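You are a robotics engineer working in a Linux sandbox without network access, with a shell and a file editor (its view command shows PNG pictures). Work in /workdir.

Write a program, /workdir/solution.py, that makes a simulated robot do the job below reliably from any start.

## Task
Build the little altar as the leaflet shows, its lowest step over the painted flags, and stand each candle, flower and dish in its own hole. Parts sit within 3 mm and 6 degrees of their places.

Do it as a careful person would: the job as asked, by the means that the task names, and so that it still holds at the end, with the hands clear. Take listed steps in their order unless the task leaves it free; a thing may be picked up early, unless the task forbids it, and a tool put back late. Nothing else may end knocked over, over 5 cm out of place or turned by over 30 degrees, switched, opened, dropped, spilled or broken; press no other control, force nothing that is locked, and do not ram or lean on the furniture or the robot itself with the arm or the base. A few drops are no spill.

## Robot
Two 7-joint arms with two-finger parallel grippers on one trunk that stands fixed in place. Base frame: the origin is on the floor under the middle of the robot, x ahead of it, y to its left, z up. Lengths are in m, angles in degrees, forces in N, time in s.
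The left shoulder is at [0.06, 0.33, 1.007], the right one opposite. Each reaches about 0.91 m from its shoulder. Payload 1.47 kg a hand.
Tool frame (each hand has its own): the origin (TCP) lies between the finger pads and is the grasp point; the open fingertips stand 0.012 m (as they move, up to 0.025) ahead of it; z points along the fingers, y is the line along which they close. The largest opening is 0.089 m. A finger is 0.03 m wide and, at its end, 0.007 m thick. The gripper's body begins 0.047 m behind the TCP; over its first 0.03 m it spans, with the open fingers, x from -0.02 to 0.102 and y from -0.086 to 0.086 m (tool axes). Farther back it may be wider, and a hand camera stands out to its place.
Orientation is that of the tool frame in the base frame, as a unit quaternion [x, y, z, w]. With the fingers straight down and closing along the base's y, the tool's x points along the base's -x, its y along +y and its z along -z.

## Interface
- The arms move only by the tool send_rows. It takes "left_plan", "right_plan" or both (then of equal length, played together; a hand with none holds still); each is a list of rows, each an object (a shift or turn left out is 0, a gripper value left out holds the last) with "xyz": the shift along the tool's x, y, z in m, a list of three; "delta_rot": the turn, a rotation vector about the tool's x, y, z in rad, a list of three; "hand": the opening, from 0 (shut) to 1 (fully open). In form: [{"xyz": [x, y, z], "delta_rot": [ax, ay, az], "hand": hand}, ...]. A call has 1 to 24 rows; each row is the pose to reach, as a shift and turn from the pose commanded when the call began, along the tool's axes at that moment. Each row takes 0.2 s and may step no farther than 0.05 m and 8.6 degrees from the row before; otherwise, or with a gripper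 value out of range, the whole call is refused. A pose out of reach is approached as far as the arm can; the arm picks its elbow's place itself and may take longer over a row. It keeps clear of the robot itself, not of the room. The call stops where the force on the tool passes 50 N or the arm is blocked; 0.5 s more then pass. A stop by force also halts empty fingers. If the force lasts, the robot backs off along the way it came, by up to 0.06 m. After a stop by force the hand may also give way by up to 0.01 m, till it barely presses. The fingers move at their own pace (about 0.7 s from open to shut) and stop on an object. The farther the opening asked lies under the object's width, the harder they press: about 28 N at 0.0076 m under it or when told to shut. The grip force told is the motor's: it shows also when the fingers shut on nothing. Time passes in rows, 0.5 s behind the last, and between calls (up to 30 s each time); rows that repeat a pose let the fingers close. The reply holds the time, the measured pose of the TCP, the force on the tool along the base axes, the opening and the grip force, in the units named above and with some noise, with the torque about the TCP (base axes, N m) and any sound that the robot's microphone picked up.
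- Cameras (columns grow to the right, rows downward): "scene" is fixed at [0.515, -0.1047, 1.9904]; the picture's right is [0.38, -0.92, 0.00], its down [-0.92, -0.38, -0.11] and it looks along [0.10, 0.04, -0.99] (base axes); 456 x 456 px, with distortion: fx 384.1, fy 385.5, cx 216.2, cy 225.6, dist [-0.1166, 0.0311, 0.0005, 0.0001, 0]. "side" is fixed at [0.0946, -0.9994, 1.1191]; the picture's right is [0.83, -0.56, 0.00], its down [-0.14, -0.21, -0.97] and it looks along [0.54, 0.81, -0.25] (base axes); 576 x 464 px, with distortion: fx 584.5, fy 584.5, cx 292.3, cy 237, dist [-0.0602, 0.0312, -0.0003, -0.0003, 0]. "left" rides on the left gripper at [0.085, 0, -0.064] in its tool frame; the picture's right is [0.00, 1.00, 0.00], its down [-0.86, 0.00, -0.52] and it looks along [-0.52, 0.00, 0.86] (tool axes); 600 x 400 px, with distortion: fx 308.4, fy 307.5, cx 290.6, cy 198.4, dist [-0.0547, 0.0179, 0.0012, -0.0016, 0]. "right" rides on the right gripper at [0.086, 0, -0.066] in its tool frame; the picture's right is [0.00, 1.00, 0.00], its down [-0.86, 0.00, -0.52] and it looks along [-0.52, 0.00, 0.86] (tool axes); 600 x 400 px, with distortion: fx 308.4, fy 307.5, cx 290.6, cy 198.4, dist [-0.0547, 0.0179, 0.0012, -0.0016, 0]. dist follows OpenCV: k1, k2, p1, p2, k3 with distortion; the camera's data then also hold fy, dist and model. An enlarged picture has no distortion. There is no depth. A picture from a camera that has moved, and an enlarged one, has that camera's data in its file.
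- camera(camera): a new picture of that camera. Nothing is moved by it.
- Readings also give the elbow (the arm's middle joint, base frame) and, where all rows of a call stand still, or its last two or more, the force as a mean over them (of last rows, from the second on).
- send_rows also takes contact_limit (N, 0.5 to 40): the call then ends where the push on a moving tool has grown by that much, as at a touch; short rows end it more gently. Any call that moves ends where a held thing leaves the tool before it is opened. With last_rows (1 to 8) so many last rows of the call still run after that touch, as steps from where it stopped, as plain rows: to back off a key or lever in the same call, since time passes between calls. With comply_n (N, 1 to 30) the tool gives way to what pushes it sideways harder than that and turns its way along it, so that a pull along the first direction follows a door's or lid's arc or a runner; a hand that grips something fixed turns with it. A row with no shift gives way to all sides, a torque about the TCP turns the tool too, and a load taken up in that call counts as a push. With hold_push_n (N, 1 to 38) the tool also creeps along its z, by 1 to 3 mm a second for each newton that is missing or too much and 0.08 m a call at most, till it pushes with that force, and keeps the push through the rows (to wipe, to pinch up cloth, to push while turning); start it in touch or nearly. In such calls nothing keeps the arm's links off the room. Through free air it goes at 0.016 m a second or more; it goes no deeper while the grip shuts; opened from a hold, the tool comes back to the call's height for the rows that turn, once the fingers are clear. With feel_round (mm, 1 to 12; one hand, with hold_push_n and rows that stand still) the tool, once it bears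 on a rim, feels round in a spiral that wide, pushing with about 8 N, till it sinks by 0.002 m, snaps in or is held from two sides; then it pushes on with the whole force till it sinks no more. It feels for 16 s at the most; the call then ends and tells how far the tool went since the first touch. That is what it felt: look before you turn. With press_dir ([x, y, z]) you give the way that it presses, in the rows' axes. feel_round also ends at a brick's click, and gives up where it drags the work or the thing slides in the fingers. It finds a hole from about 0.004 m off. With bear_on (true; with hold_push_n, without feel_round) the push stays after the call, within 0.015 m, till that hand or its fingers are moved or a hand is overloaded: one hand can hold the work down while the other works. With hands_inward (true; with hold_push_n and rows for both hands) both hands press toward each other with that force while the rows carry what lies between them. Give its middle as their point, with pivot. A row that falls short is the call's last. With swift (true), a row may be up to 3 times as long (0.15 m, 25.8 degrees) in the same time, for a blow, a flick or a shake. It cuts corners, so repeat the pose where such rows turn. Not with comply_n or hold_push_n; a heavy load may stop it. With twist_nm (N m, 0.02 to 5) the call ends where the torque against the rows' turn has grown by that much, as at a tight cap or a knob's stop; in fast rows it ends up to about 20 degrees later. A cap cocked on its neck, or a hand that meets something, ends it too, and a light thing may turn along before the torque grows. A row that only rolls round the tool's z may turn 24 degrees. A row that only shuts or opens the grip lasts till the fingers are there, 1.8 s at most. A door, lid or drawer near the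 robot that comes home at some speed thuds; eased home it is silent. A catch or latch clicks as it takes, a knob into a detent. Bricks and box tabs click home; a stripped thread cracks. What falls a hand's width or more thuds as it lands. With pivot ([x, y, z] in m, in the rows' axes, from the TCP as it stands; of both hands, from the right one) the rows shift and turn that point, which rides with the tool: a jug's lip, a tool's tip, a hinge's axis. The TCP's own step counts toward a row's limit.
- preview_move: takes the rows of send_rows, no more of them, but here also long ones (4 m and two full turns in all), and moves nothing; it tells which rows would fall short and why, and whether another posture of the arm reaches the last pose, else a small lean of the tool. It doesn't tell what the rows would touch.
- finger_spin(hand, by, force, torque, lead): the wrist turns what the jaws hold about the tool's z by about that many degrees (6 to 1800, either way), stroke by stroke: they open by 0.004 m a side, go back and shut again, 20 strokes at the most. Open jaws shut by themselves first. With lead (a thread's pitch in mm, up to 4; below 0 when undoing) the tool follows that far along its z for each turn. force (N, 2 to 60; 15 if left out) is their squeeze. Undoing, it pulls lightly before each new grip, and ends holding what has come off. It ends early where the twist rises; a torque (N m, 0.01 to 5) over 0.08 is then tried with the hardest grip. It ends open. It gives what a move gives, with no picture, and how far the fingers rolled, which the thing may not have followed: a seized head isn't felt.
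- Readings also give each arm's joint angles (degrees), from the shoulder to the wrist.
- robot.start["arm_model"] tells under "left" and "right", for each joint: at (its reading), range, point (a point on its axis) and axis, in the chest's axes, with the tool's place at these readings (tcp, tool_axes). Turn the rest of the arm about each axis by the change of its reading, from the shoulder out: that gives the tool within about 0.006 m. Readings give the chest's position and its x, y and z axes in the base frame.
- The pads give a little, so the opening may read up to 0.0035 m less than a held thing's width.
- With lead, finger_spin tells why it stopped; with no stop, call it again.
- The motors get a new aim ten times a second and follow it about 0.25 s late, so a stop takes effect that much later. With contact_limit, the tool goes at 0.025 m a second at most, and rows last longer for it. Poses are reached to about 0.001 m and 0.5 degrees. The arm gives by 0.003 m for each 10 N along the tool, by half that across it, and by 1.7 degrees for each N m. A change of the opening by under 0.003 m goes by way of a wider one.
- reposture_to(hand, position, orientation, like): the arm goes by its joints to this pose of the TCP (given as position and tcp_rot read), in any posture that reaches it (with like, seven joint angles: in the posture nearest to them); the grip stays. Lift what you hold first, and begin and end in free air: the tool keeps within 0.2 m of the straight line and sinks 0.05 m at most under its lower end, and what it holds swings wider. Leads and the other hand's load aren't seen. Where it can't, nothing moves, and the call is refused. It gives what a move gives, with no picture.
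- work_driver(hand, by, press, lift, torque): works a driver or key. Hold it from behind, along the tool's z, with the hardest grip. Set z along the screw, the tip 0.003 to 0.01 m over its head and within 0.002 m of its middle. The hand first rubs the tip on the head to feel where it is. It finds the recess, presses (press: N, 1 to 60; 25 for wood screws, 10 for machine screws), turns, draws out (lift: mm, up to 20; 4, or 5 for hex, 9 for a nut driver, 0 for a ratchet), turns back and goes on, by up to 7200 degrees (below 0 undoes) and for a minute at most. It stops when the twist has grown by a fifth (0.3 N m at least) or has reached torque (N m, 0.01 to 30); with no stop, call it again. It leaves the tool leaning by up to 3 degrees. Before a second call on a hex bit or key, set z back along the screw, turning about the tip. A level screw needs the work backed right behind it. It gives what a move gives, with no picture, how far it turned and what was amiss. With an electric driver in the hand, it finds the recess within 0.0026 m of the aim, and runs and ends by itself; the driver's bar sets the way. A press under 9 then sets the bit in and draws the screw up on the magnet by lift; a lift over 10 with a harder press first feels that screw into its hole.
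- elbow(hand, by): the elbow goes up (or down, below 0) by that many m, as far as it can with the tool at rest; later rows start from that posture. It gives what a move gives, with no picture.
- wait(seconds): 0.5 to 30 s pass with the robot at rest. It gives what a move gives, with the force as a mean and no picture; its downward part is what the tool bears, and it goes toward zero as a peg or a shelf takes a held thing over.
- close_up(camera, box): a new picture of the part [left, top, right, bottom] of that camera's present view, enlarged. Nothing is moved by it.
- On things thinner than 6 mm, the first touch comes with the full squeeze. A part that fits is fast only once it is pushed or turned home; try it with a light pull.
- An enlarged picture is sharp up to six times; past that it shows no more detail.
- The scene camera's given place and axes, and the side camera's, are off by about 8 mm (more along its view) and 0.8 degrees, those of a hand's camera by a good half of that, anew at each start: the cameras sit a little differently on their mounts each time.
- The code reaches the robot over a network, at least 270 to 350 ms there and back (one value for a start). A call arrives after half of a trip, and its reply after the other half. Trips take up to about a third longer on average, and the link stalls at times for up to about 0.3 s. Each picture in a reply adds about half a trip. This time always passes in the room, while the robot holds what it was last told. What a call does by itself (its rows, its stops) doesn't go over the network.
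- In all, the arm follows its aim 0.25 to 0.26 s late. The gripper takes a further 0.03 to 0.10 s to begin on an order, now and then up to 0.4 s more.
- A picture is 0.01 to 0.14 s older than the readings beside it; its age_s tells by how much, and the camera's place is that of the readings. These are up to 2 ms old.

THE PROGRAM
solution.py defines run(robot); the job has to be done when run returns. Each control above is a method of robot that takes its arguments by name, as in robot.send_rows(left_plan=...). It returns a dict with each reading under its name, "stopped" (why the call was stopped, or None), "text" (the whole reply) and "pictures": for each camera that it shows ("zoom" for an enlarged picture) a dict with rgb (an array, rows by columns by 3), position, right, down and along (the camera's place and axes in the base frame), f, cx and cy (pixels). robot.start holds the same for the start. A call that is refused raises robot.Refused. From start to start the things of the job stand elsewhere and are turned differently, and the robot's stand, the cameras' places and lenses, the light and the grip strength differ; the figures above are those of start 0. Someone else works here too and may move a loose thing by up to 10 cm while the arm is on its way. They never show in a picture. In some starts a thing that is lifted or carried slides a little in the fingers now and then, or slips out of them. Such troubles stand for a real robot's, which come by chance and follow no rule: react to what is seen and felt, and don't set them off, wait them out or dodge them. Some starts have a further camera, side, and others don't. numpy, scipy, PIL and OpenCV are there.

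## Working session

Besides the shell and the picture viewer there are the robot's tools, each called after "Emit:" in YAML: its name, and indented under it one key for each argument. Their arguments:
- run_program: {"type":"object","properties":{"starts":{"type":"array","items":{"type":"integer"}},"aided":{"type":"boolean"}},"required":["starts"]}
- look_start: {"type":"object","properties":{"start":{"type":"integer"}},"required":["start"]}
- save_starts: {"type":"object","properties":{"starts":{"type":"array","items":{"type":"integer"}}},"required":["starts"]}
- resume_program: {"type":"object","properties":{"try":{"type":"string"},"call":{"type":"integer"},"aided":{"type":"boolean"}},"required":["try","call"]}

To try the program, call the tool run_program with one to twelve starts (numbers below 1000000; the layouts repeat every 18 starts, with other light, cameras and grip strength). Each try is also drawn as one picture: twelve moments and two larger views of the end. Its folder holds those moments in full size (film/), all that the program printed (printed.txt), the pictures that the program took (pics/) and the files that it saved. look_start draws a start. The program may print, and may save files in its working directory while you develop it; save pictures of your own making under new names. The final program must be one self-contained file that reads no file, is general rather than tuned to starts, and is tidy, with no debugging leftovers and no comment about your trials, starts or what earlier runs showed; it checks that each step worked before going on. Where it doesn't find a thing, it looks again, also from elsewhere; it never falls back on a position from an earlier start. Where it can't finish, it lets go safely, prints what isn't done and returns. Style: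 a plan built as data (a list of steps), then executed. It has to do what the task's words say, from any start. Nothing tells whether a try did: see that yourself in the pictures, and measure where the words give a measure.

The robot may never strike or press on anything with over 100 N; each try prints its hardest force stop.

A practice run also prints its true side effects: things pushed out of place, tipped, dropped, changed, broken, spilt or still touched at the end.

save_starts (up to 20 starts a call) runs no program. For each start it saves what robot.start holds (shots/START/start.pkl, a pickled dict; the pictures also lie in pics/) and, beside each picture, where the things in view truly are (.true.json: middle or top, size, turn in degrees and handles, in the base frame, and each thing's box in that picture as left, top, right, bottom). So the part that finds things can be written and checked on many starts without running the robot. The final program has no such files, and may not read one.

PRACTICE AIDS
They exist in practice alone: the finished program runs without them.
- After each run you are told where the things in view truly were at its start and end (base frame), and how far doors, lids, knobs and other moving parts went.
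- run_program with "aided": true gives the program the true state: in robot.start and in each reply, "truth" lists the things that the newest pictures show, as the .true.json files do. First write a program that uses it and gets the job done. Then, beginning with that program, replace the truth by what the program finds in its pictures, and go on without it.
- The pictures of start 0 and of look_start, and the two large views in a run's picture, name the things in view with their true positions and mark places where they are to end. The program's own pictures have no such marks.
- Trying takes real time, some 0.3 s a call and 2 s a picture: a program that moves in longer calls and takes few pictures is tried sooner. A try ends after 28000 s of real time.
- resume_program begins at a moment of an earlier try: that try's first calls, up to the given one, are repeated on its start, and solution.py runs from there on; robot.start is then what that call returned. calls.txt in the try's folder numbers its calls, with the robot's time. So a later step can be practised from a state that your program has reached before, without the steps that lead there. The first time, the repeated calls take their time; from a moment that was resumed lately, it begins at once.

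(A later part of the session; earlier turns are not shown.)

```bash
cd /workdir && cat src/f_plan.py
```

```text
# ---------------------------------------------------------------- the table, free room and grasps

class Table:
    """A map of the table top: where it is, and where a tray, rack or rail stands on it."""

    CELL = 4 * MM
    CORNER = np.array([0.4, -0.8])

    def __init__(self, height, views, parts):
        self.height = height
        self.cells = np.stack(np.mgrid[:170, :400], -1) * self.CELL + self.CORNER
        level, high = (self.colours(views, parts, height + up) for up in (0, 12 * MM))
        wooden = (np.abs(level[..., 0] - level[..., 1]) < 0.11) & (np.abs(level[..., 2] - level[..., 1]) < 0.11)
        covered = np.isnan(level[..., 0]) & self.near([p.skin for p in parts], 25 * MM)
        ground = cv2.morphologyEx((wooden | covered).astype(np.uint8), cv2.MORPH_CLOSE, np.ones((5, 5)))
        self.ground = cv2.morphologyEx(ground, cv2.MORPH_OPEN, np.ones((15, 15))) > 0
        light = np.nan_to_num(high.mean(2))
        usual = cv2.medianBlur((np.clip(light, -1, 1) * 100 + 100).astype(np.uint8), 11) / 100 - 1
        raised = ((light > 0.3) | ((light > usual + 0.2) & (light > -0.05))) & self.ground
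        count, labels, sizes, _ = cv2.connectedComponentsWithStats(raised.astype(np.uint8))
        self.raised = raised & (sizes[labels, cv2.CC_STAT_AREA] >= 5)
        spots = self.cells[self.raised]
        self.fixtures = np.vstack([np.c_[spots, np.full(len(spots), height + up)] for up in (5 * MM, 12 * MM)])

    def colours(self, views, parts, z):
        """Each cell's log colour, relative to the table's, as most views show it at that height."""
        points = np.dstack([self.cells, np.full(self.cells.shape[:2], z)])
        layers = []
        for view in views:
            pixels = view.project(points)[0]
            bare = cv2.erode(unclaimed(view, parts).astype(np.float32), np.ones((5, 5)))
            logs = np.log(sample(view.rgb, pixels) / view.camera.table_colour + 0.03) - 0.03
            layers.append(np.where((view.contains(pixels) & (sample(bare, pixels) > 0.99))[..., None], logs, np.nan))
        layers = np.sort(layers, axis=0)
        middle = np.maximum((~np.isnan(layers)).sum(0) - 1, 0) // 2
        return np.take_along_axis(layers, middle[None], 0)[0]

    def index(self, points):
        cell = ((points[..., :2] - self.CORNER) / self.CELL).round().astype(int)
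        return tuple(np.clip(cell[..., k], 0, self.cells.shape[k] - 1) for k in (0, 1))

    def near(self, clouds, within):
        mask = np.zeros(self.cells.shape[:2], bool)
        for cloud in clouds:
            mask[self.index(cloud)] = True
        return self.distance(mask) <= within

    def distance(self, mask):
        """How far each cell is from the mask's cells."""
        return cv2.distanceTransform((~mask).astype(np.uint8), cv2.DIST_L2, 5) * self.CELL

    def room(self, parts):
        """How far each cell is from the fixtures and from these parts."""
        return self.distance(self.raised | self.near([p.skin for p in parts], 0))


class Obstacles:
    """What a hand and its load must keep clear of."""

    def __init__(self, table, parts):
        self.height, clouds = table.height, [table.fixtures] + [p.skin for p in parts]
        self.points = np.vstack(clouds)
        self.owner = np.repeat(np.arange(len(clouds)), [len(c) for c in clouds])
        self.count, self.tree = len(clouds), cKDTree(self.points)

    def gaps(self, T, opening, lifts=(0.0,)):
        """How near the gripper comes to the table top and to each thing, at a pose raised by these lifts."""
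        boxes = gripper_boxes(opening)
        ends = boxes[:, :, None] * T[2, :3, None].T
        gaps = np.full(self.count + 1, 0.03)
        gaps[0] = T[2, 3] + min(lifts) + ends.min(1).sum(-1).min() - self.height
        local = apply(inverse(T), self.points)
        for lift in lifts:
            points = local - lift * T[2, :3]
            close = np.flatnonzero((points[:, 2] < 0.056) & (np.abs(points[:, 1]) < 0.12)
                                   & (np.abs(points[:, 0] - 0.028) < 0.105))
            points = points[close]
            apart = np.maximum(boxes[:, :1] - points, points - boxes[:, 1:]).max(2).min(0, initial=1)
            np.minimum.at(gaps, self.owner[close] + 1, apart)
        return gaps

    def load_gap(self, points):
        return min(self.tree.query(points, distance_upper_bound=0.05)[0].min(), points[:, 2].min() - self.height)

    def route(self, hand, start, goal, opening, load=None):
        """A way from start to goal that hops over what stands between. load: points in the tool frame."""
        leg = [start] + between(hand, start, goal, 0.02, 8.0)
        lifts = []
        for T in leg:
            lift = 0.0
            while lift < 0.3 and (self.gaps(T, opening, (lift, lift + 0.03, lift + 0.06)).min() < 14 * MM or (
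                    load is not None and self.load_gap(apply(T, load) + lift * UP) < 12 * MM)):
                lift += 0.01
            lifts.append(lift)
        share = np.linspace(0, 1, len(leg))
        hull = ConvexHull(np.r_[np.c_[share, lifts], [(0, -1), (1, -1)]])
        corners = np.sort(hull.vertices[hull.vertices < len(leg)])
        return [shifted(leg[i], lifts[i] * UP) for i in corners] + [goal]


@dataclass(frozen=True)
class Grasp:
    tool: np.ndarray           # the tool's pose in the part's frame
    width: float
    cost: float

    @property
    def wide(self):
        """The opening with which the fingers come down round the part."""
        return self.width + (10 if self.width > 50 * MM else 14) * MM

    @property
    def loose(self):
        """The opening with which they leave it."""
        return self.width + 8 * MM


def grasps(kind):
    """The ways to hold a part so that it can be put in its place from above."""
    def family(yaws, width, spots, leans):
        return [Grasp(pose(tool_axes(yaw, lean), np.array(point) * MM), width * MM, cost + (lean / 25) ** 2)
                for yaw in yaws for lean in leans for point, cost in spots(lean)]

    def tip(lean):
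        return 23 * np.cos(lean * DEG) + 15 * abs(np.sin(lean * DEG))

    leans = (0, 10, -10, 20, -20, 30, -30, 38)
    if kind == "side":
        return family((0, 180), 8, lambda lean: [((8, 0, 62), 0)], leans + (45,))
    if kind.endswith("step"):
        return family((90,), 56, lambda lean: [((0, y, tip(lean) - under - 1.5), abs(y) / 25 + cost)
                                               for y in (0, 18, -18, 36, -36, 54, -54)
                                               for under, cost in ((8, 0), (4, 1.5), (0, 5), (-2, 8), (-4, 12))], leans + (15, 25))
    if kind == "arch":
        return family((90,), 8, lambda lean: [((0, y, 17 + 56 * np.sqrt(1 - (y / 118) ** 2)), abs(y) / 25)
                                              for y in (0, 25, -25, 50, -50)], leans)
    if kind == "cross":
        return (family((90,), 8, lambda lean: [((0, 0, 86), 0)], leans)
                + family((0,), 12, lambda lean: [((0, 0, 79 + tip(lean)), 2)], leans))
    width, height = {"marigold": (31, 46), "post": (16, 60), "candle": (14, 40)}.get(kind, (44, None))
    return family((0,), width, lambda lean: [((0, 0, height or tip(lean) + 4), 0)], leans)


def symmetries(kind):
    yaws = range(0, 360, 15) if kind in ROUND else (0,) if kind == "side" else (0, 180)
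    return [pose(about("z", yaw)) for yaw in yaws]


def nearest_alike(kind, target, T):
    """The pose that fills the same room as target and is turned most like T."""
    yaw = heading(inverse(target) @ T)
    yaw = yaw if kind in ROUND else 0 if kind == "side" else 180 * round(yaw / 180)
    return target @ pose(about("z", yaw))


def holds(hand, kind, T, grasp, opening, obstacles, lift, bound=np.inf):
    """The tool poses that hold a part at pose T with a grasp, as (cost, wrist roll, pose); cheapest first."""
    found = []
    for symmetry in symmetries(kind):
        tool = T @ symmetry @ grasp.tool
        posture = Posture(hand, tool)
        if tool[2, 2] > -0.55 or not posture.strain < bound:
            continue
        cost = max(posture.strain, Posture(hand, shifted(tool, lift * UP)).strain)
        gaps = obstacles.gaps(tool, opening, (0, 0.012, 0.03, 0.05, 0.075, 0.1)) / MM if cost < bound else np.zeros(2)
        cost += (np.maximum(0, 11 - gaps[1:]) ** 2).sum() / 20
        if gaps.min() > 1.0 and cost < bound:
            found.append((cost, posture.joints[6], tool))
            bound = min(bound, cost + 1.5)
    return sorted(found, key=lambda hold: hold[0])


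@dataclass
class Transfer:
    cost: float
    hand: str
    part: Part
    grasp: Grasp
    pick: np.ndarray
    place: np.ndarray


def plan_transfer(part, target, obstacles, bound=np.inf):
    """The easiest way to take a part from where it is to target with one grasp, or None."""
    best = None
    for grasp, hand in itertools.product(sorted(grasps(part.kind), key=lambda g: g.cost), HANDS):
        if grasp.cost > bound:
            break
        picks = holds(hand, part.kind, part.pose, grasp, grasp.wide, obstacles, 0.04, bound - grasp.cost)
        places = picks and holds(hand, part.kind, target, grasp, grasp.loose, obstacles, 0.025,
                                 bound - grasp.cost - picks[0][0])
        for (first, roll, pick), (second, new_roll, place) in itertools.product(picks, places):
            cost = grasp.cost + first + second + abs(new_roll - roll) / 120
            if cost < bound:
                best, bound = Transfer(cost, hand, part, grasp, pick, place), cost
    return best
```

```bash
cd /workdir && cat dev/t5.py dev/t11.py dev/vis.py dev/x_core.py
```

```text
exec(''.join(open('src/'+f).read() for f in ('a_geom.py','b_shapes.py','c_fit.py','d_find.py'))+open('dev/vis.py').read())
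KIT=[('brown','base',1,0),('purple','purple step',1,12),('pink','pink step',1,12),('orange','orange step',1,12),('wood','side',2,20),('yellow','marigold',2,16),('green','arch',1,0),('green','cross',1,16),('blue','candle',2,16),('cream','bowl',2,6),('red','pot',1,6),('white','candle',2,16),('wood','post',2,16)]
out={}; C=np.array([.72,0,.74])
for s in [int(a) for a in sys.argv[1:]]:
    V,cams=load(s); TP=truth(s); t0=time.time()
    S,R,L=V[:3],V[3:8],V[8:]
    known=[]
    for col,kind,n,h in KIT[:4]:
        r=search(Part(col,kind),[S[1] if kind=='base' else S[0]],resting(kind,.74+h*MM,sunk=True),known,doubt([9,9,3],[.01,.01,5]),C,.7,count=2)
        known.append(r[0])
    sp=lambda p: doubt(30,[.005,.005,3]) if p.kind=='base' else doubt(30,[1,5,3],p.pose[:3,:3]) if 'step' in p.kind else doubt([5,5,5],[.03,.03,3])
    cams['scene'].doubt*=2
    for _ in range(2): pin=calibrate(V,known,sp)
    line=['pins '+''.join(str(sum(c.view is v for c in pin)) for v in V)+' %.0fs'%(time.time()-t0)]
    for col,kind,n,h in KIT[4:]:
        t=time.time()
        vs=(R+[S[2]]) if kind not in('bowl','pot') else [S[1],L[0],R[0]]+L[1:]+R[1:]
        if kind in('side','arch'): vs=vs[-1:]+vs[:-1]
        r=search(Part(col,kind),vs,resting(kind,known[0].pose[2,3]+h*MM,sunk=True),known,doubt([6,6,4],[.03,.03,6]),C,.7,count=n+1,scouts=2)
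        tp=[p for p in TP if p.kind==kind and p.colour==col]
        err=lambda p: min([np.linalg.norm(p.pose[:3,3]-q.pose[:3,3])*1e3 for q in tp]+[99])
        line.append('%s '%(kind)+' '.join('%.2f/%.0f'%(p.support,err(p)) for p in r[:n+1]))
        known+=r[:n]
    for reach in (.003,): fit(V,[Body([p],sp(p)) for p in known],known,reach,[cams['left'],cams['right'],cams['scene']])
    E=np.array([min([p.pose[:3,3]-q.pose[:3,3] for p in known if p.kind==q.kind],key=np.linalg.norm) for q in TP])*1e3
    line.append('\n    final err mean %s std %s max %.1f'%(E.mean(0),E.std(0),np.abs(E).max()))
    print(s,'%.0fs'%(time.time()-t0),' | '.join(line).replace('/99',''))
    out[s]=({k:c.mount for k,c in cams.items()},[(p.colour,p.kind,p.pose) for p in known])
    if len(sys.argv)==2: sheet([overlay(V[i],known,up=1.5) for i in (1,2,3,5)],'v/a.png',2)
    pickle.dump(out[s],open(f'dev/cal{s}.pkl','wb'))
exec(''.join(open('src/'+f).read() for f in ('a_geom.py','b_shapes.py','c_fit.py','d_find.py','e_arms.py','f_plan.py'))+open('dev/vis.py').read())
SL=[('wood','side',0,-100,22),('wood','side',0,100,22),('purple','purple step',-60,0,52),('orange','orange step',0,0,82),('pink','pink step',60,0,112),('green','cross',60,0,120),('yellow','marigold',60,60,120),('yellow','marigold',60,-60,120),('wood','post',60,118,120),('wood','post',60,-118,120),('green','arch',60,0,190),('white','candle',0,72,90),('blue','candle',0,24,90),('blue','candle',0,-24,90),('white','candle',0,-72,90),('cream','bowl',-60,68,60),('red','pot',-60,0,60),('cream','bowl',-60,-68,60)]
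ims=[]
def desc(h,T):
    P=Posture(h,T); return 'yaw %4.0f spare %3.0f q567 %s'%(np.degrees(np.arctan2(T[1,0],T[0,0])),P.spare*1e3,P.joints[4:].round())
for s in [int(a) for a in sys.argv[1:]]:
    V,cams=load(s); m,ps=pickle.load(open(f'dev/cal{s}.pkl','rb')); P=[Part(*p) for p in ps]
    for k in cams: cams[k].mount=m[k]
    t=time.time(); tb=Table(P[0].pose[2,3],V,P); print('table %.1f'%(time.time()-t),len(tb.fixtures))
    im=np.dstack([tb.ground*120+tb.raised*130,tb.ground*120,tb.near([p.skin for p in P],0)*255]).astype(np.uint8)[::-1,::-1]; ims.append(im)
    loose=P[1:]; base=P[0]; line=[]
    for i,(col,kind,*o) in enumerate(SL):
        if i==1:
            N=pose(None,[.642,-.06,base.pose[2,3]]); first.pose=N@inverse(base.pose)@first.pose; base.pose=N
            for k,d in enumerate(p for p in P if p.kind in('bowl','pot')): d.pose[:2,3]=[.58+.09*k,.5]
        T=base.pose@pose(None,np.array(o)*MM); t=time.time()
        c=[plan_transfer(p,T,Obstacles(tb,[q for q in P if q is not p])) for p in loose if (p.colour,p.kind)==(col,kind)]
        c=min([x for x in c if x],key=lambda x:x.cost,default=None)
        if c is None: print(s,kind,'NONE'); continue
        g=c.grasp.tool
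        if 'step' in kind and c.cost>4: print('%-11s %.1fs cost %.1f %-5s g %s lean %3.0f | %s | %s'%(kind,time.time()-t,c.cost,c.hand,(g[:3,3]*1e3).round(),np.degrees(np.arcsin(g[2,0])),desc(c.hand,c.pick),desc(c.hand,c.place)))
        line.append('%.0f'%c.cost)
        c.part.pose=T; loose.remove(c.part)
        if i==0: first=c.part
        if i==4 and s!=5: break
    print(s,' '.join(line))
sheet(ims,'v/a.png',2,2.2)
import pickle, json, sys, time
sys.path.insert(0,'dev')
import numpy as np, cv2
from util import sheet
np.set_printoptions(precision=2, suppress=True, linewidth=170)
def undist(p):
    if 'dist' not in p: return p
    K=np.array([[p['f'],0,p['cx']],[0,p['fy'],p['cy']],[0,0,1]]); K2=K.copy(); K2[1,1]=p['f']
    m=cv2.initUndistortRectifyMap(K,np.array(p['dist']),None,K2,p['rgb'].shape[1::-1],cv2.CV_32FC1)
    q=dict(p); q['rgb']=cv2.remap(p['rgb'],m[0],m[1],cv2.INTER_CUBIC,borderMode=cv2.BORDER_REPLICATE); del q['dist']; return q
def load(start,run='009'):
    L=pickle.load(open(f'runs/{run}_start{start}/log.pkl','rb'))
    cams={k:Camera() for k in ('left','right','scene','side')}
    V=[]
    for l in L:
        v=View(undist(l['pic']),cams[l['cam']],[(gripper_solid(l['w'][h]),l['T'][h]) for h in HANDS]); v.name=l['cam']; v.log=l; V.append(v)
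    for k,c in cams.items():
        L=[]
        for v in V:
            if v.name!=k: continue
            G=np.stack(np.meshgrid(np.arange(.56,.92,.005),np.arange(-.6,.55,.005),[.74]),-1).reshape(-1,3)
            u=v.project(G)[0]; ok=v.contains(u); ok[ok]=~v.hidden(G[ok],[])
            if ok.any(): L.append(sample(v.rgb,u[ok]))
        if L: c.table_colour=commonest(np.vstack(L))
    return V,cams
def truth_parts(things):
    P=[]
    steps=sorted([t for t in things if t['name']=='altar step'],key=lambda t:t['centre'][1])
    for t in things:
        n=t['name']; c=np.array(t['centre']); R=about('z',t['yaw']+90); lo=t['foot_top_z'][0]
        if n=='altar base': P.append(Part('brown','base',pose(R,[*c[:2],lo])))
        elif n=='stepped side': P.append(Part('wood','side',pose(R,[*c[:2],lo+.018])))
        elif n=='altar step':
            col=['purple','pink','orange'][steps.index(t)]
            R=R@about('y',t['tilt'])
            P.append(Part(col,col+' step',pose(R,c-R[:,2]*.004)))
        elif n=='wooden cross': P.append(Part('green','cross',pose(R,[*c[:2],lo+.012])))
        elif n=='arch post': P.append(Part('wood','post',pose(R,[*c[:2],lo+.012])))
        elif n=='potted marigold': P.append(Part('yellow','marigold',pose(R,[*c[:2],lo+.012])))
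        elif n=='altar candle': P.append(Part('blue' if c[0]<.62 and c[1]<-.3 else 'white','candle',pose(R,[*c[:2],lo+.012])))
        elif n=='gourd bowl': P.append(Part('cream','bowl',pose(R,[*c[:2],lo+.006])))
    return P
def truth(start): return truth_parts(json.load(open(f'shots/{start%18}/pics/000_scene.true.json'))['things'])
def overlay(v,parts,scene=None,up=2,crop=None,gamma=.7,width=.0005):
    im=cv2.resize((255*(v.rgb/255)**gamma).astype(np.uint8),None,fx=up,fy=up,interpolation=cv2.INTER_CUBIC)
    for c in contours([v],parts,scene if scene is not None else parts,.002):
        g,s=c.match(width)
        for u,n,sc,o in zip(c.pixels,c.normals,s,c.outline):
            col=(0,255,0) if sc>.2 else (255,0,0)
            if not o: col=(0,255,255) if sc>.1 else (0,0,255)
            q=(u+.5)*up-.5
            cv2.circle(im,(int(q[0]*16),int(q[1]*16)),12,col,-1,cv2.LINE_AA,4)
    if crop is not None:
        x0,y0,x1,y1=[int(k*up) for k in crop]; im=im[max(y0,0):y1,max(x0,0):x1]
    return im
import numpy as np, pickle, cv2, time
from scipy.spatial.transform import Rotation as Rot
np.set_printoptions(precision=4, suppress=True, linewidth=160)
def pose(R, p):
    T = np.eye(4); T[:3,:3] = R; T[:3,3] = p; return T
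def inv(T):
    return pose(T[:3,:3].T, -T[:3,:3].T @ T[:3,3])
def rz(d): return Rot.from_euler('z', d, degrees=True).as_matrix()
def ry(d): return Rot.from_euler('y', d, degrees=True).as_matrix()
def rx(d): return Rot.from_euler('x', d, degrees=True).as_matrix()
def tool_rot(yaw, tilt, roll=0):
    """camera on the far side; fingers lean forward by tilt, heading yaw"""
    return rz(yaw) @ ry(-tilt) @ np.diag([1., -1., -1.]) @ rz(roll)
class X:
    def __init__(s, robot):
        s.robot = robot; s.r = robot.start; s.cmd = {h: s.meas(h) for h in ('left','right')}
        s.log=[]
    def meas(s, h):
        return pose(Rot.from_quat(s.r[h+'_tcp_rot']).as_matrix(), s.r[h+'_position'])
    def rows(s, h, Ts, hand=None, lin=0.045, ang=8.0):
        out=[]; A=s.cmd[h]
        for B in Ts:
            rv=Rot.from_matrix(A[:3,:3].T@B[:3,:3]).as_rotvec()
            n=int(max(1,np.ceil(np.linalg.norm(B[:3,3]-A[:3,3])/lin),np.ceil(np.degrees(np.linalg.norm(rv))/ang)))
            for i in range(1,n+1):
                out.append(pose(A[:3,:3]@Rot.from_rotvec(rv*i/n).as_matrix(), A[:3,3]+(B[:3,3]-A[:3,3])*i/n))
            A=B
        return out
    def go(s, h, Ts, hand=None, lin=0.045, ang=8.0, show=True, **kw):
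        if isinstance(Ts,np.ndarray): Ts=[Ts]
        R=s.rows(h,Ts,lin=lin,ang=ang)
        for i in range(0,len(R),24):
            ch=R[i:i+24]; I=inv(s.cmd[h]); plan=[]
            for T in ch:
                D=I@T; row={'xyz':D[:3,3].tolist(),'delta_rot':Rot.from_matrix(D[:3,:3]).as_rotvec().tolist()}
                if hand is not None: row['hand']=hand
                plan.append(row)
            s.r=s.robot.send_rows(**{h+'_plan':plan},**kw)
            s.cmd[h]=ch[-1]
            if s.r['stopped'] or 'out of reach' in s.r['text']:
                if not s.r['stopped']: print('OUT OF REACH',[l for l in s.r['text'].split('\n') if 'out of reach' in l])
                s.cmd[h]=s.meas(h); break
        D=inv(Ts[-1])@s.meas(h)
        if show: print(h,'t',s.r['clock'],'at',s.r[h+'_position'],'err mm',(s.meas(h)[:3,3]-Ts[-1][:3,3])*1e3,'deg',np.degrees(Rot.from_matrix(D[:3,:3]).as_rotvec()).round(2),'F',s.r[h+'_contact_force'],'w',s.r[h+'_grip_width'],'q',s.r[h+'_joint angles'],s.r['stopped'] or '')
        return s.r
    def shot(s,cam,box=None,tag=''):
        r=s.robot.camera(camera=cam) if box is None else s.robot.close_up(camera=cam,box=[float(b) for b in box])
        p=list(r['pictures'].values())[0]
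        s.log.append(dict(tag=tag,cam=cam,box=box,pic=p,T={h:s.meas(h) for h in ('left','right')},w={h:s.r[h+'_grip_width'] for h in ('left','right')}))
        return p
    def save(s,name='log.pkl'):
        pickle.dump(s.log,open(name,'wb'))
    def view(s,h,target,dist,yaw,tilt,roll=0):
        R=tool_rot(yaw,tilt,roll)
        c=np.array(target)-dist*(R@np.array([-0.518,0,0.8554]))
        return pose(R,c-R@np.array([0.085,0,-0.065]))
class Kin:
    def __init__(s, m, chest):
        s.at=np.radians(m['at']); s.lim=np.radians(m['range']); s.P=np.array(m['point'])+chest
        s.A=np.array(m['axis']); s.A/=np.linalg.norm(s.A,axis=1)[:,None]
        U,_,Vt=np.linalg.svd(np.array(m['tool_axes']).T); s.T0=pose(U@Vt,np.array(m['tcp'])+chest)
    def fk(s,q):
        T=np.eye(4); P=[];A=[]
        Rs=Rot.from_rotvec(s.A*(q-s.at)[:,None]).as_matrix()
        for i in range(7):
            P.append(T[:3,:3]@s.P[i]+T[:3,3]); A.append(T[:3,:3]@s.A[i])
            T=T@pose(Rs[i],s.P[i]-Rs[i]@s.P[i])
        return T@s.T0,np.array(P),np.array(A)
    def ik(s,T,q0=None,n=80):
        sg=s.A[0,2]; d=T[:3,3]-0.15*T[:3,2]-s.P[0]; az=np.arctan2(d[1],d[0])
        xh=T[:3,0]+T[:3,2]; yaw=np.arctan2(-T[0,1],T[1,1])+np.pi; yaw=(yaw+np.pi)%(2*np.pi)-np.pi
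        q=np.array([sg*az,.5,0,1.6,0,.6,sg*(az-yaw)]) if q0 is None else np.array(q0,float)
        for i in range(n):
            F,P,A=s.fk(q); e=np.r_[T[:3,3]-F[:3,3],0.3*Rot.from_matrix(T[:3,:3]@F[:3,:3].T).as_rotvec()]
            J=np.r_[np.cross(A,F[:3,3]-P).T,0.3*A.T]; Ji=J.T@np.linalg.inv(J@J.T+1e-4*np.eye(6))
            g=np.zeros(7); g[2]=-0.3*q[2] if i<n-15 else 0
            dq=Ji@e+(np.eye(7)-Ji@J)@g; q=np.clip(q+dq*min(1,0.3/max(np.abs(dq).max(),1e-9)),s.lim[:,0],s.lim[:,1])
        return q,np.linalg.norm(e)
def margin(h,T):
    S=np.array([0.06,0.33 if h=='left' else -0.33,1.007]); d=S-(T[:3,3]-0.2468*T[:3,2]); a=d@T[:3,2]
    return 0.6489-np.hypot(a,np.linalg.norm(d-a*T[:3,2])-0.076)
def setup(robot):
    x=X(robot); x.K={h:Kin(robot.start['arm_model'][h],np.array(robot.start['chest position'])) for h in ('left','right')}
    return x
def jump(x,h,T,q0=None):
    q,e=x.K[h].ik(T,q0)
    x.r=x.robot.reposture_to(hand=h,position=T[:3,3].tolist(),orientation=Rot.from_matrix(T[:3,:3]).as_quat().tolist(),like=np.degrees(q).tolist())
    x.cmd[h]=T
    print('jump',h,'t',x.r['clock'],np.degrees(q).round(0),x.r[h+'_joint angles'],((x.meas(h)[:3,3]-T[:3,3])*1e3).round(1),x.r['stopped'] or '')
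def sh(T,d): 
    T=T.copy(); T[:3,3]+=d; return T
def base(x): return [(t['centre'],t['yaw']) for t in x.robot.camera(camera='scene')['truth'] if t['name']=='altar base']
def zoom(x,cam,P,size,tag=''):
    if cam in ('left','right'):
        T=x.meas(cam); R=T[:3,:3]@np.array([[0,1,0],[-.8554,0,-.518],[-.518,0,.8554]]).T; c=T[:3,3]+T[:3,:3]@np.array([.0855,0,-.065]); p=x.robot.start['pictures'][cam]
    else:
        p=x.robot.start['pictures'][cam]; R=np.array([p['right'],p['down'],p['along']]).T; c=p['position']
    H,W=p['rgb'].shape[:2]
    q=R.T@(np.array(P)-c); u=p['cx']+p['f']*q[0]/q[2]; v=p['cy']+p['f']*q[1]/q[2]
    w=min(W,max(W/6,size/q[2]*p['f'])); hh=w*H/W
    u=np.clip(u,w/2,W-w/2); v=np.clip(v,hh/2,H-hh/2)
    return x.shot(cam,[u-w/2,v-hh/2,u+w/2,v+hh/2],tag)
def grip(x,h,w):
    x.r=x.robot.send_rows(**{h+'_plan':[{'hand':min(1,w/0.089)}]*2}); return x.r[h+'_grip_width']
```

View /workdir/start0/pics/000_scene.png

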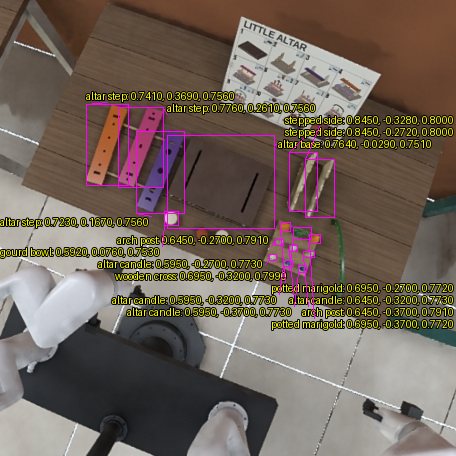

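```bash
cd /workdir && cat solution.py | tail -22; cat dev/util.py; ls runs; ls runs/009_start0 runs/009_start0/pics | head -40; cat runs/008_start0/calls.txt | head -30
```

```text
    if cam in ('left','right'):
        T=x.meas(cam); R=T[:3,:3]@np.array([[0,1,0],[-.8554,0,-.518],[-.518,0,.8554]]).T; c=T[:3,3]+T[:3,:3]@np.array([.0855,0,-.065]); p=x.robot.start['pictures'][cam]
    else:
        p=x.robot.start['pictures'][cam]; R=np.array([p['right'],p['down'],p['along']]).T; c=p['position']
    H,W=p['rgb'].shape[:2]
    q=R.T@(np.array(P)-c); u=p['cx']+p['f']*q[0]/q[2]; v=p['cy']+p['f']*q[1]/q[2]
    w=min(W,max(W/6,size/q[2]*p['f'])); hh=w*H/W
    u=np.clip(u,w/2,W-w/2); v=np.clip(v,hh/2,H-hh/2)
    return x.shot(cam,[u-w/2,v-hh/2,u+w/2,v+hh/2],tag)
def grip(x,h,w):
    x.r=x.robot.send_rows(**{h+'_plan':[{'hand':min(1,w/0.089)}]*2}); return x.r[h+'_grip_width']
def run(robot):
    x=setup(robot)
    park={h:pose(tool_rot(0,10),[0.42,s*0.42,1.05]) for h,s in (('left',1),('right',-1))}
    for h in park: jump(x,h,park[h])
    for y in (.3,-.03,-.36): zoom(x,'scene',[.73,y,.76],.6,'scene')
    for h,s,P in (('right',-1,[.72,-.27,.76]),('left',1,[.72,.16,.76])):
        for yaw,tilt,d in [(0,31,.38),(-10,52,.32),(-55,33,.32),(-100,12,.33),(35,28,.33)]:
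            x.go(h,x.view(h,P,d,s*yaw,tilt)); x.r=robot.wait(seconds=0.5)
            x.shot(h,tag='cal')
        x.go(h,park[h])
    x.save()
import pickle, numpy as np, cv2
from PIL import Image, ImageDraw
def sheet(ims,out,cols,scale=1.0,labels=None):
    ims=[Image.fromarray(np.asarray(i)) for i in ims]
    ims=[i.resize((int(i.width*scale),int(i.height*scale)),Image.LANCZOS) for i in ims]
    w=max(i.width for i in ims); h=max(i.height for i in ims)
    M=Image.new('RGB',(w*cols,h*((len(ims)+cols-1)//cols)))
    for k,i in enumerate(ims):
        M.paste(i,((k%cols)*w,(k//cols)*h)); ImageDraw.Draw(M).text(((k%cols)*w+3,(k//cols)*h+3),str(labels[k]) if labels else str(k),fill=(255,255,0))
    M.save(out)
def proj(p,P,dT=None):
    R=np.array([p['right'],p['down'],p['along']]).T; c=np.array(p['position'])
    if dT is not None: c=c+R@dT[:3,3]; R=R@dT[:3,:3]
    q=(np.asarray(P)-c)@R; x=q[...,0]/q[...,2]; y=q[...,1]/q[...,2]
    if 'dist' in p:
        k1,k2,p1,p2,k3=p['dist']; r2=x*x+y*y; g=1+k1*r2+k2*r2*r2
        x,y=x*g+2*p1*x*y+p2*(r2+2*x*x),y*g+p1*(r2+2*y*y)+2*p2*x*y
    return np.stack([p['cx']+p['f']*x,p['cy']+p.get('fy',p['f'])*y],-1)
def rect(p,O,a,b,ra,rb,res,dT=None,grid=None):
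    A,B=np.meshgrid(np.arange(*ra,res),np.arange(*rb,res))
    uv=proj(p,np.array(O)+A[...,None]*np.array(a)*1e-3+B[...,None]*np.array(b)*1e-3,dT).astype(np.float32)
    im=cv2.remap(p['rgb'],uv[...,0],uv[...,1],cv2.INTER_CUBIC)
    if grid:
        im=(255*(im/255.)**0.6).astype(np.uint8)
        for v in range(int(np.ceil(ra[0]/grid))*grid,int(ra[1]),grid):
            k=int(round((v-ra[0])/res)); im[::4,k]=(0,255,255); cv2.putText(im,str(v),(k+1,10),0,.35,(255,255,0))
        for v in range(int(np.ceil(rb[0]/grid))*grid,int(rb[1]),grid):
            k=int(round((v-rb[0])/res)); im[k,::4]=(0,255,255); cv2.putText(im,str(v),(1,k-1),0,.35,(255,255,0))
    return im
002_start0
003_start0
004_start0
005_start0
006_start0
007_start0
008_start0
009_start0
009_start12
009_start17
009_start2
009_start21
009_start33
009_start5
009_start52
009_start67
009_start9
runs/009_start0:
calls.txt
film
film.png
log.pkl
pics
printed.txt
solution.py

runs/009_start0/pics:
000_left.json
000_left.png
000_right.json
000_right.png
000_scene.json
000_scene.png
000_side.json
000_side.png
004_zoom.json
004_zoom.png
005_zoom.json
005_zoom.png
006_zoom.json
006_zoom.png
009_right.json
009_right.png
013_right.json
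013_right.png
017_right.json
017_right.png
021_right.json
021_right.png
025_right.json
025_right.png
030_left.json
030_left.png
033_left.json
033_left.png
037_left.json
037_left.png
1 3.8 s reposture_to
2 7.6 s reposture_to
3 11.4 s send_rows
4 14.2 s send_rows
5 15.6 s send_rows
6 17.4 s send_rows
7 19.0 s send_rows
8 19.3 s camera
9 22.6 s send_rows
10 22.9 s close_up
11 26.3 s send_rows
12 26.6 s close_up
13 29.9 s send_rows
14 31.9 s send_rows
15 33.3 s send_rows
16 35.3 s send_rows
17 38.0 s send_rows
18 40.8 s send_rows
19 42.2 s send_rows
20 44.0 s send_rows
21 45.8 s send_rows
22 46.1 s camera
23 49.2 s send_rows
24 49.5 s close_up
25 52.9 s send_rows
26 53.2 s close_up
27 57.3 s send_rows
28 59.3 s send_rows
29 60.7 s send_rows
30 62.5 s send_rows
```

```bash
cd /workdir && OMP_NUM_THREADS=1 python3 dev/t5.py 21 && cat runs/009_start21/printed.txt | cut -c1-220 | head -30
```

```text
21 30s pins 4311111144444 13s | side 0.88/1 0.84/1 | marigold 0.84/1 0.70/2 | arch 0.78 | cross 0.63/1 | candle 0.61/2 0.57/2 | bowl 0.70/5 0.54 0.33 | pot 0.39 | candle 0.71/2 0.69/2 0.09 | post 0.57/2 0.49/1 0.22/42 | 
    final err mean [-0.77  0.69 -0.48] std [0.84 0.43 1.24] max 3.1
jump left t 3.6 [-16. -29.   0. 133.   3.  66. -17.] [-15.6, -29.0, 0.0, 133.1, 3.0, 66.4, -16.4] [0.1 0.2 0.1] 
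jump right t 7.7 [-16. -29.   0. 133.   3.  66. -16.] [-14.8, -29.0, -0.6, 133.2, 2.5, 66.2, -16.3] [ 0.2  0.  -0.2] 
right t 11.4 at [0.6816, -0.2701, 1.0411] err mm [-0.3289 -0.1     0.5901] deg [-0.14 -0.15  0.08] F [-0.2, -0.1, 0.3] w 0.0888 q [-6.5, 7.7, 13.3, 107.7, -9.1, 34.3, 12.5] 
right t 15.7 at [0.6069, -0.2899, 0.9522] err mm [-0.0844  0.0277  0.0545] deg [ 0.07 -0.09  0.08] F [-0.1, 0.3, 0.2] w 0.0888 q [-74.8, 10.8, 80.9, 146.3, 9.6, -20.1, -19.9] 
right t 19.8 at [0.6925, -0.3086, 0.9777] err mm [-1.1439 -0.9597 -1.3391] deg [ 0.37  0.05 -0.05] F [-0.2, -0.8, -0.4] w 0.0888 q [-60.0, 40.3, 68.8, 97.9, -12.8, 46.1, -51.1] 
right t 23.9 at [0.7129, -0.2324, 0.99] err mm [-0.3474 -0.6958 -0.4018] deg [ 0.12 -0.09 -0.18] F [0.6, -0.5, 0.5] w 0.0888 q [-19.7, 53.9, 56.7, 49.6, -30.7, 90.6, -80.0] 
right t 30.2 at [0.6989, -0.255, 0.9925] err mm [0.3022 0.0141 0.305 ] deg [ 0.28  0.2  -0.  ] F [1.0, 0.1, -0.8] w 0.0888 q [-13.9, 22.2, 31.5, 94.3, -41.2, 53.5, 70.1] 
right t 34.6 at [0.4208, -0.4204, 1.0497] err mm [ 0.8 -0.4 -0.3] deg [0.22 0.21 0.13] F [0.1, -0.9, 0.2] w 0.0888 q [-26.4, -29.3, 8.6, 133.0, 8.3, 66.6, -21.2] 
left t 37.3 at [0.683, 0.1587, 1.0403] err mm [ 1.0711 -1.3    -0.2099] deg [-0.08 -0.15 -0.14] F [0.9, 0.4, 0.2] w 0.089 q [-2.5, 13.3, 21.9, 100.6, -22.1, 39.2, 31.5] 
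left t 41.2 at [0.6081, 0.179, 0.9517] err mm [ 1.1156 -0.9277 -0.4455] deg [0.15 0.14 0.04] F [0.4, 0.5, 0.9] w 0.089 q [-0.8, 6.3, 10.7, 122.1, -130.7, 0.8, 129.6] 
left t 46.7 at [0.6935, 0.1972, 0.9786] err mm [-0.1439 -0.4403 -0.4391] deg [-0.13 -0.2   0.12] F [-0.3, -0.5, 0.0] w 0.089 q [-54.2, 58.6, 84.8, 96.7, -47.8, 50.9, -21.1] 
left t 51.7 at [0.7141, 0.1226, 0.9908] err mm [0.8526 0.8958 0.3982] deg [ 0.16 -0.03 -0.11] F [0.2, 0.3, -1.1] w 0.089 q [-4.0, 64.3, 70.8, 32.4, -48.8, 98.1, -70.7] 
left t 57.9 at [0.6993, 0.1462, 0.9923] err mm [0.7022 1.1859 0.105 ] deg [-0.02 -0.23 -0.01] F [0.0, 0.3, -0.3] w 0.089 q [-13.9, 37.6, 53.9, 80.8, -58.9, 71.9, 84.0] 
left t 62.6 at [0.4193, 0.4202, 1.0509] err mm [-0.7  0.2  0.9] deg [ 0.01  0.33 -0.11] F [0.8, 0.1, -0.6] w 0.089 q [-121.5, 55.8, 131.5, 130.0, -42.4, 83.9, 23.5] 
```

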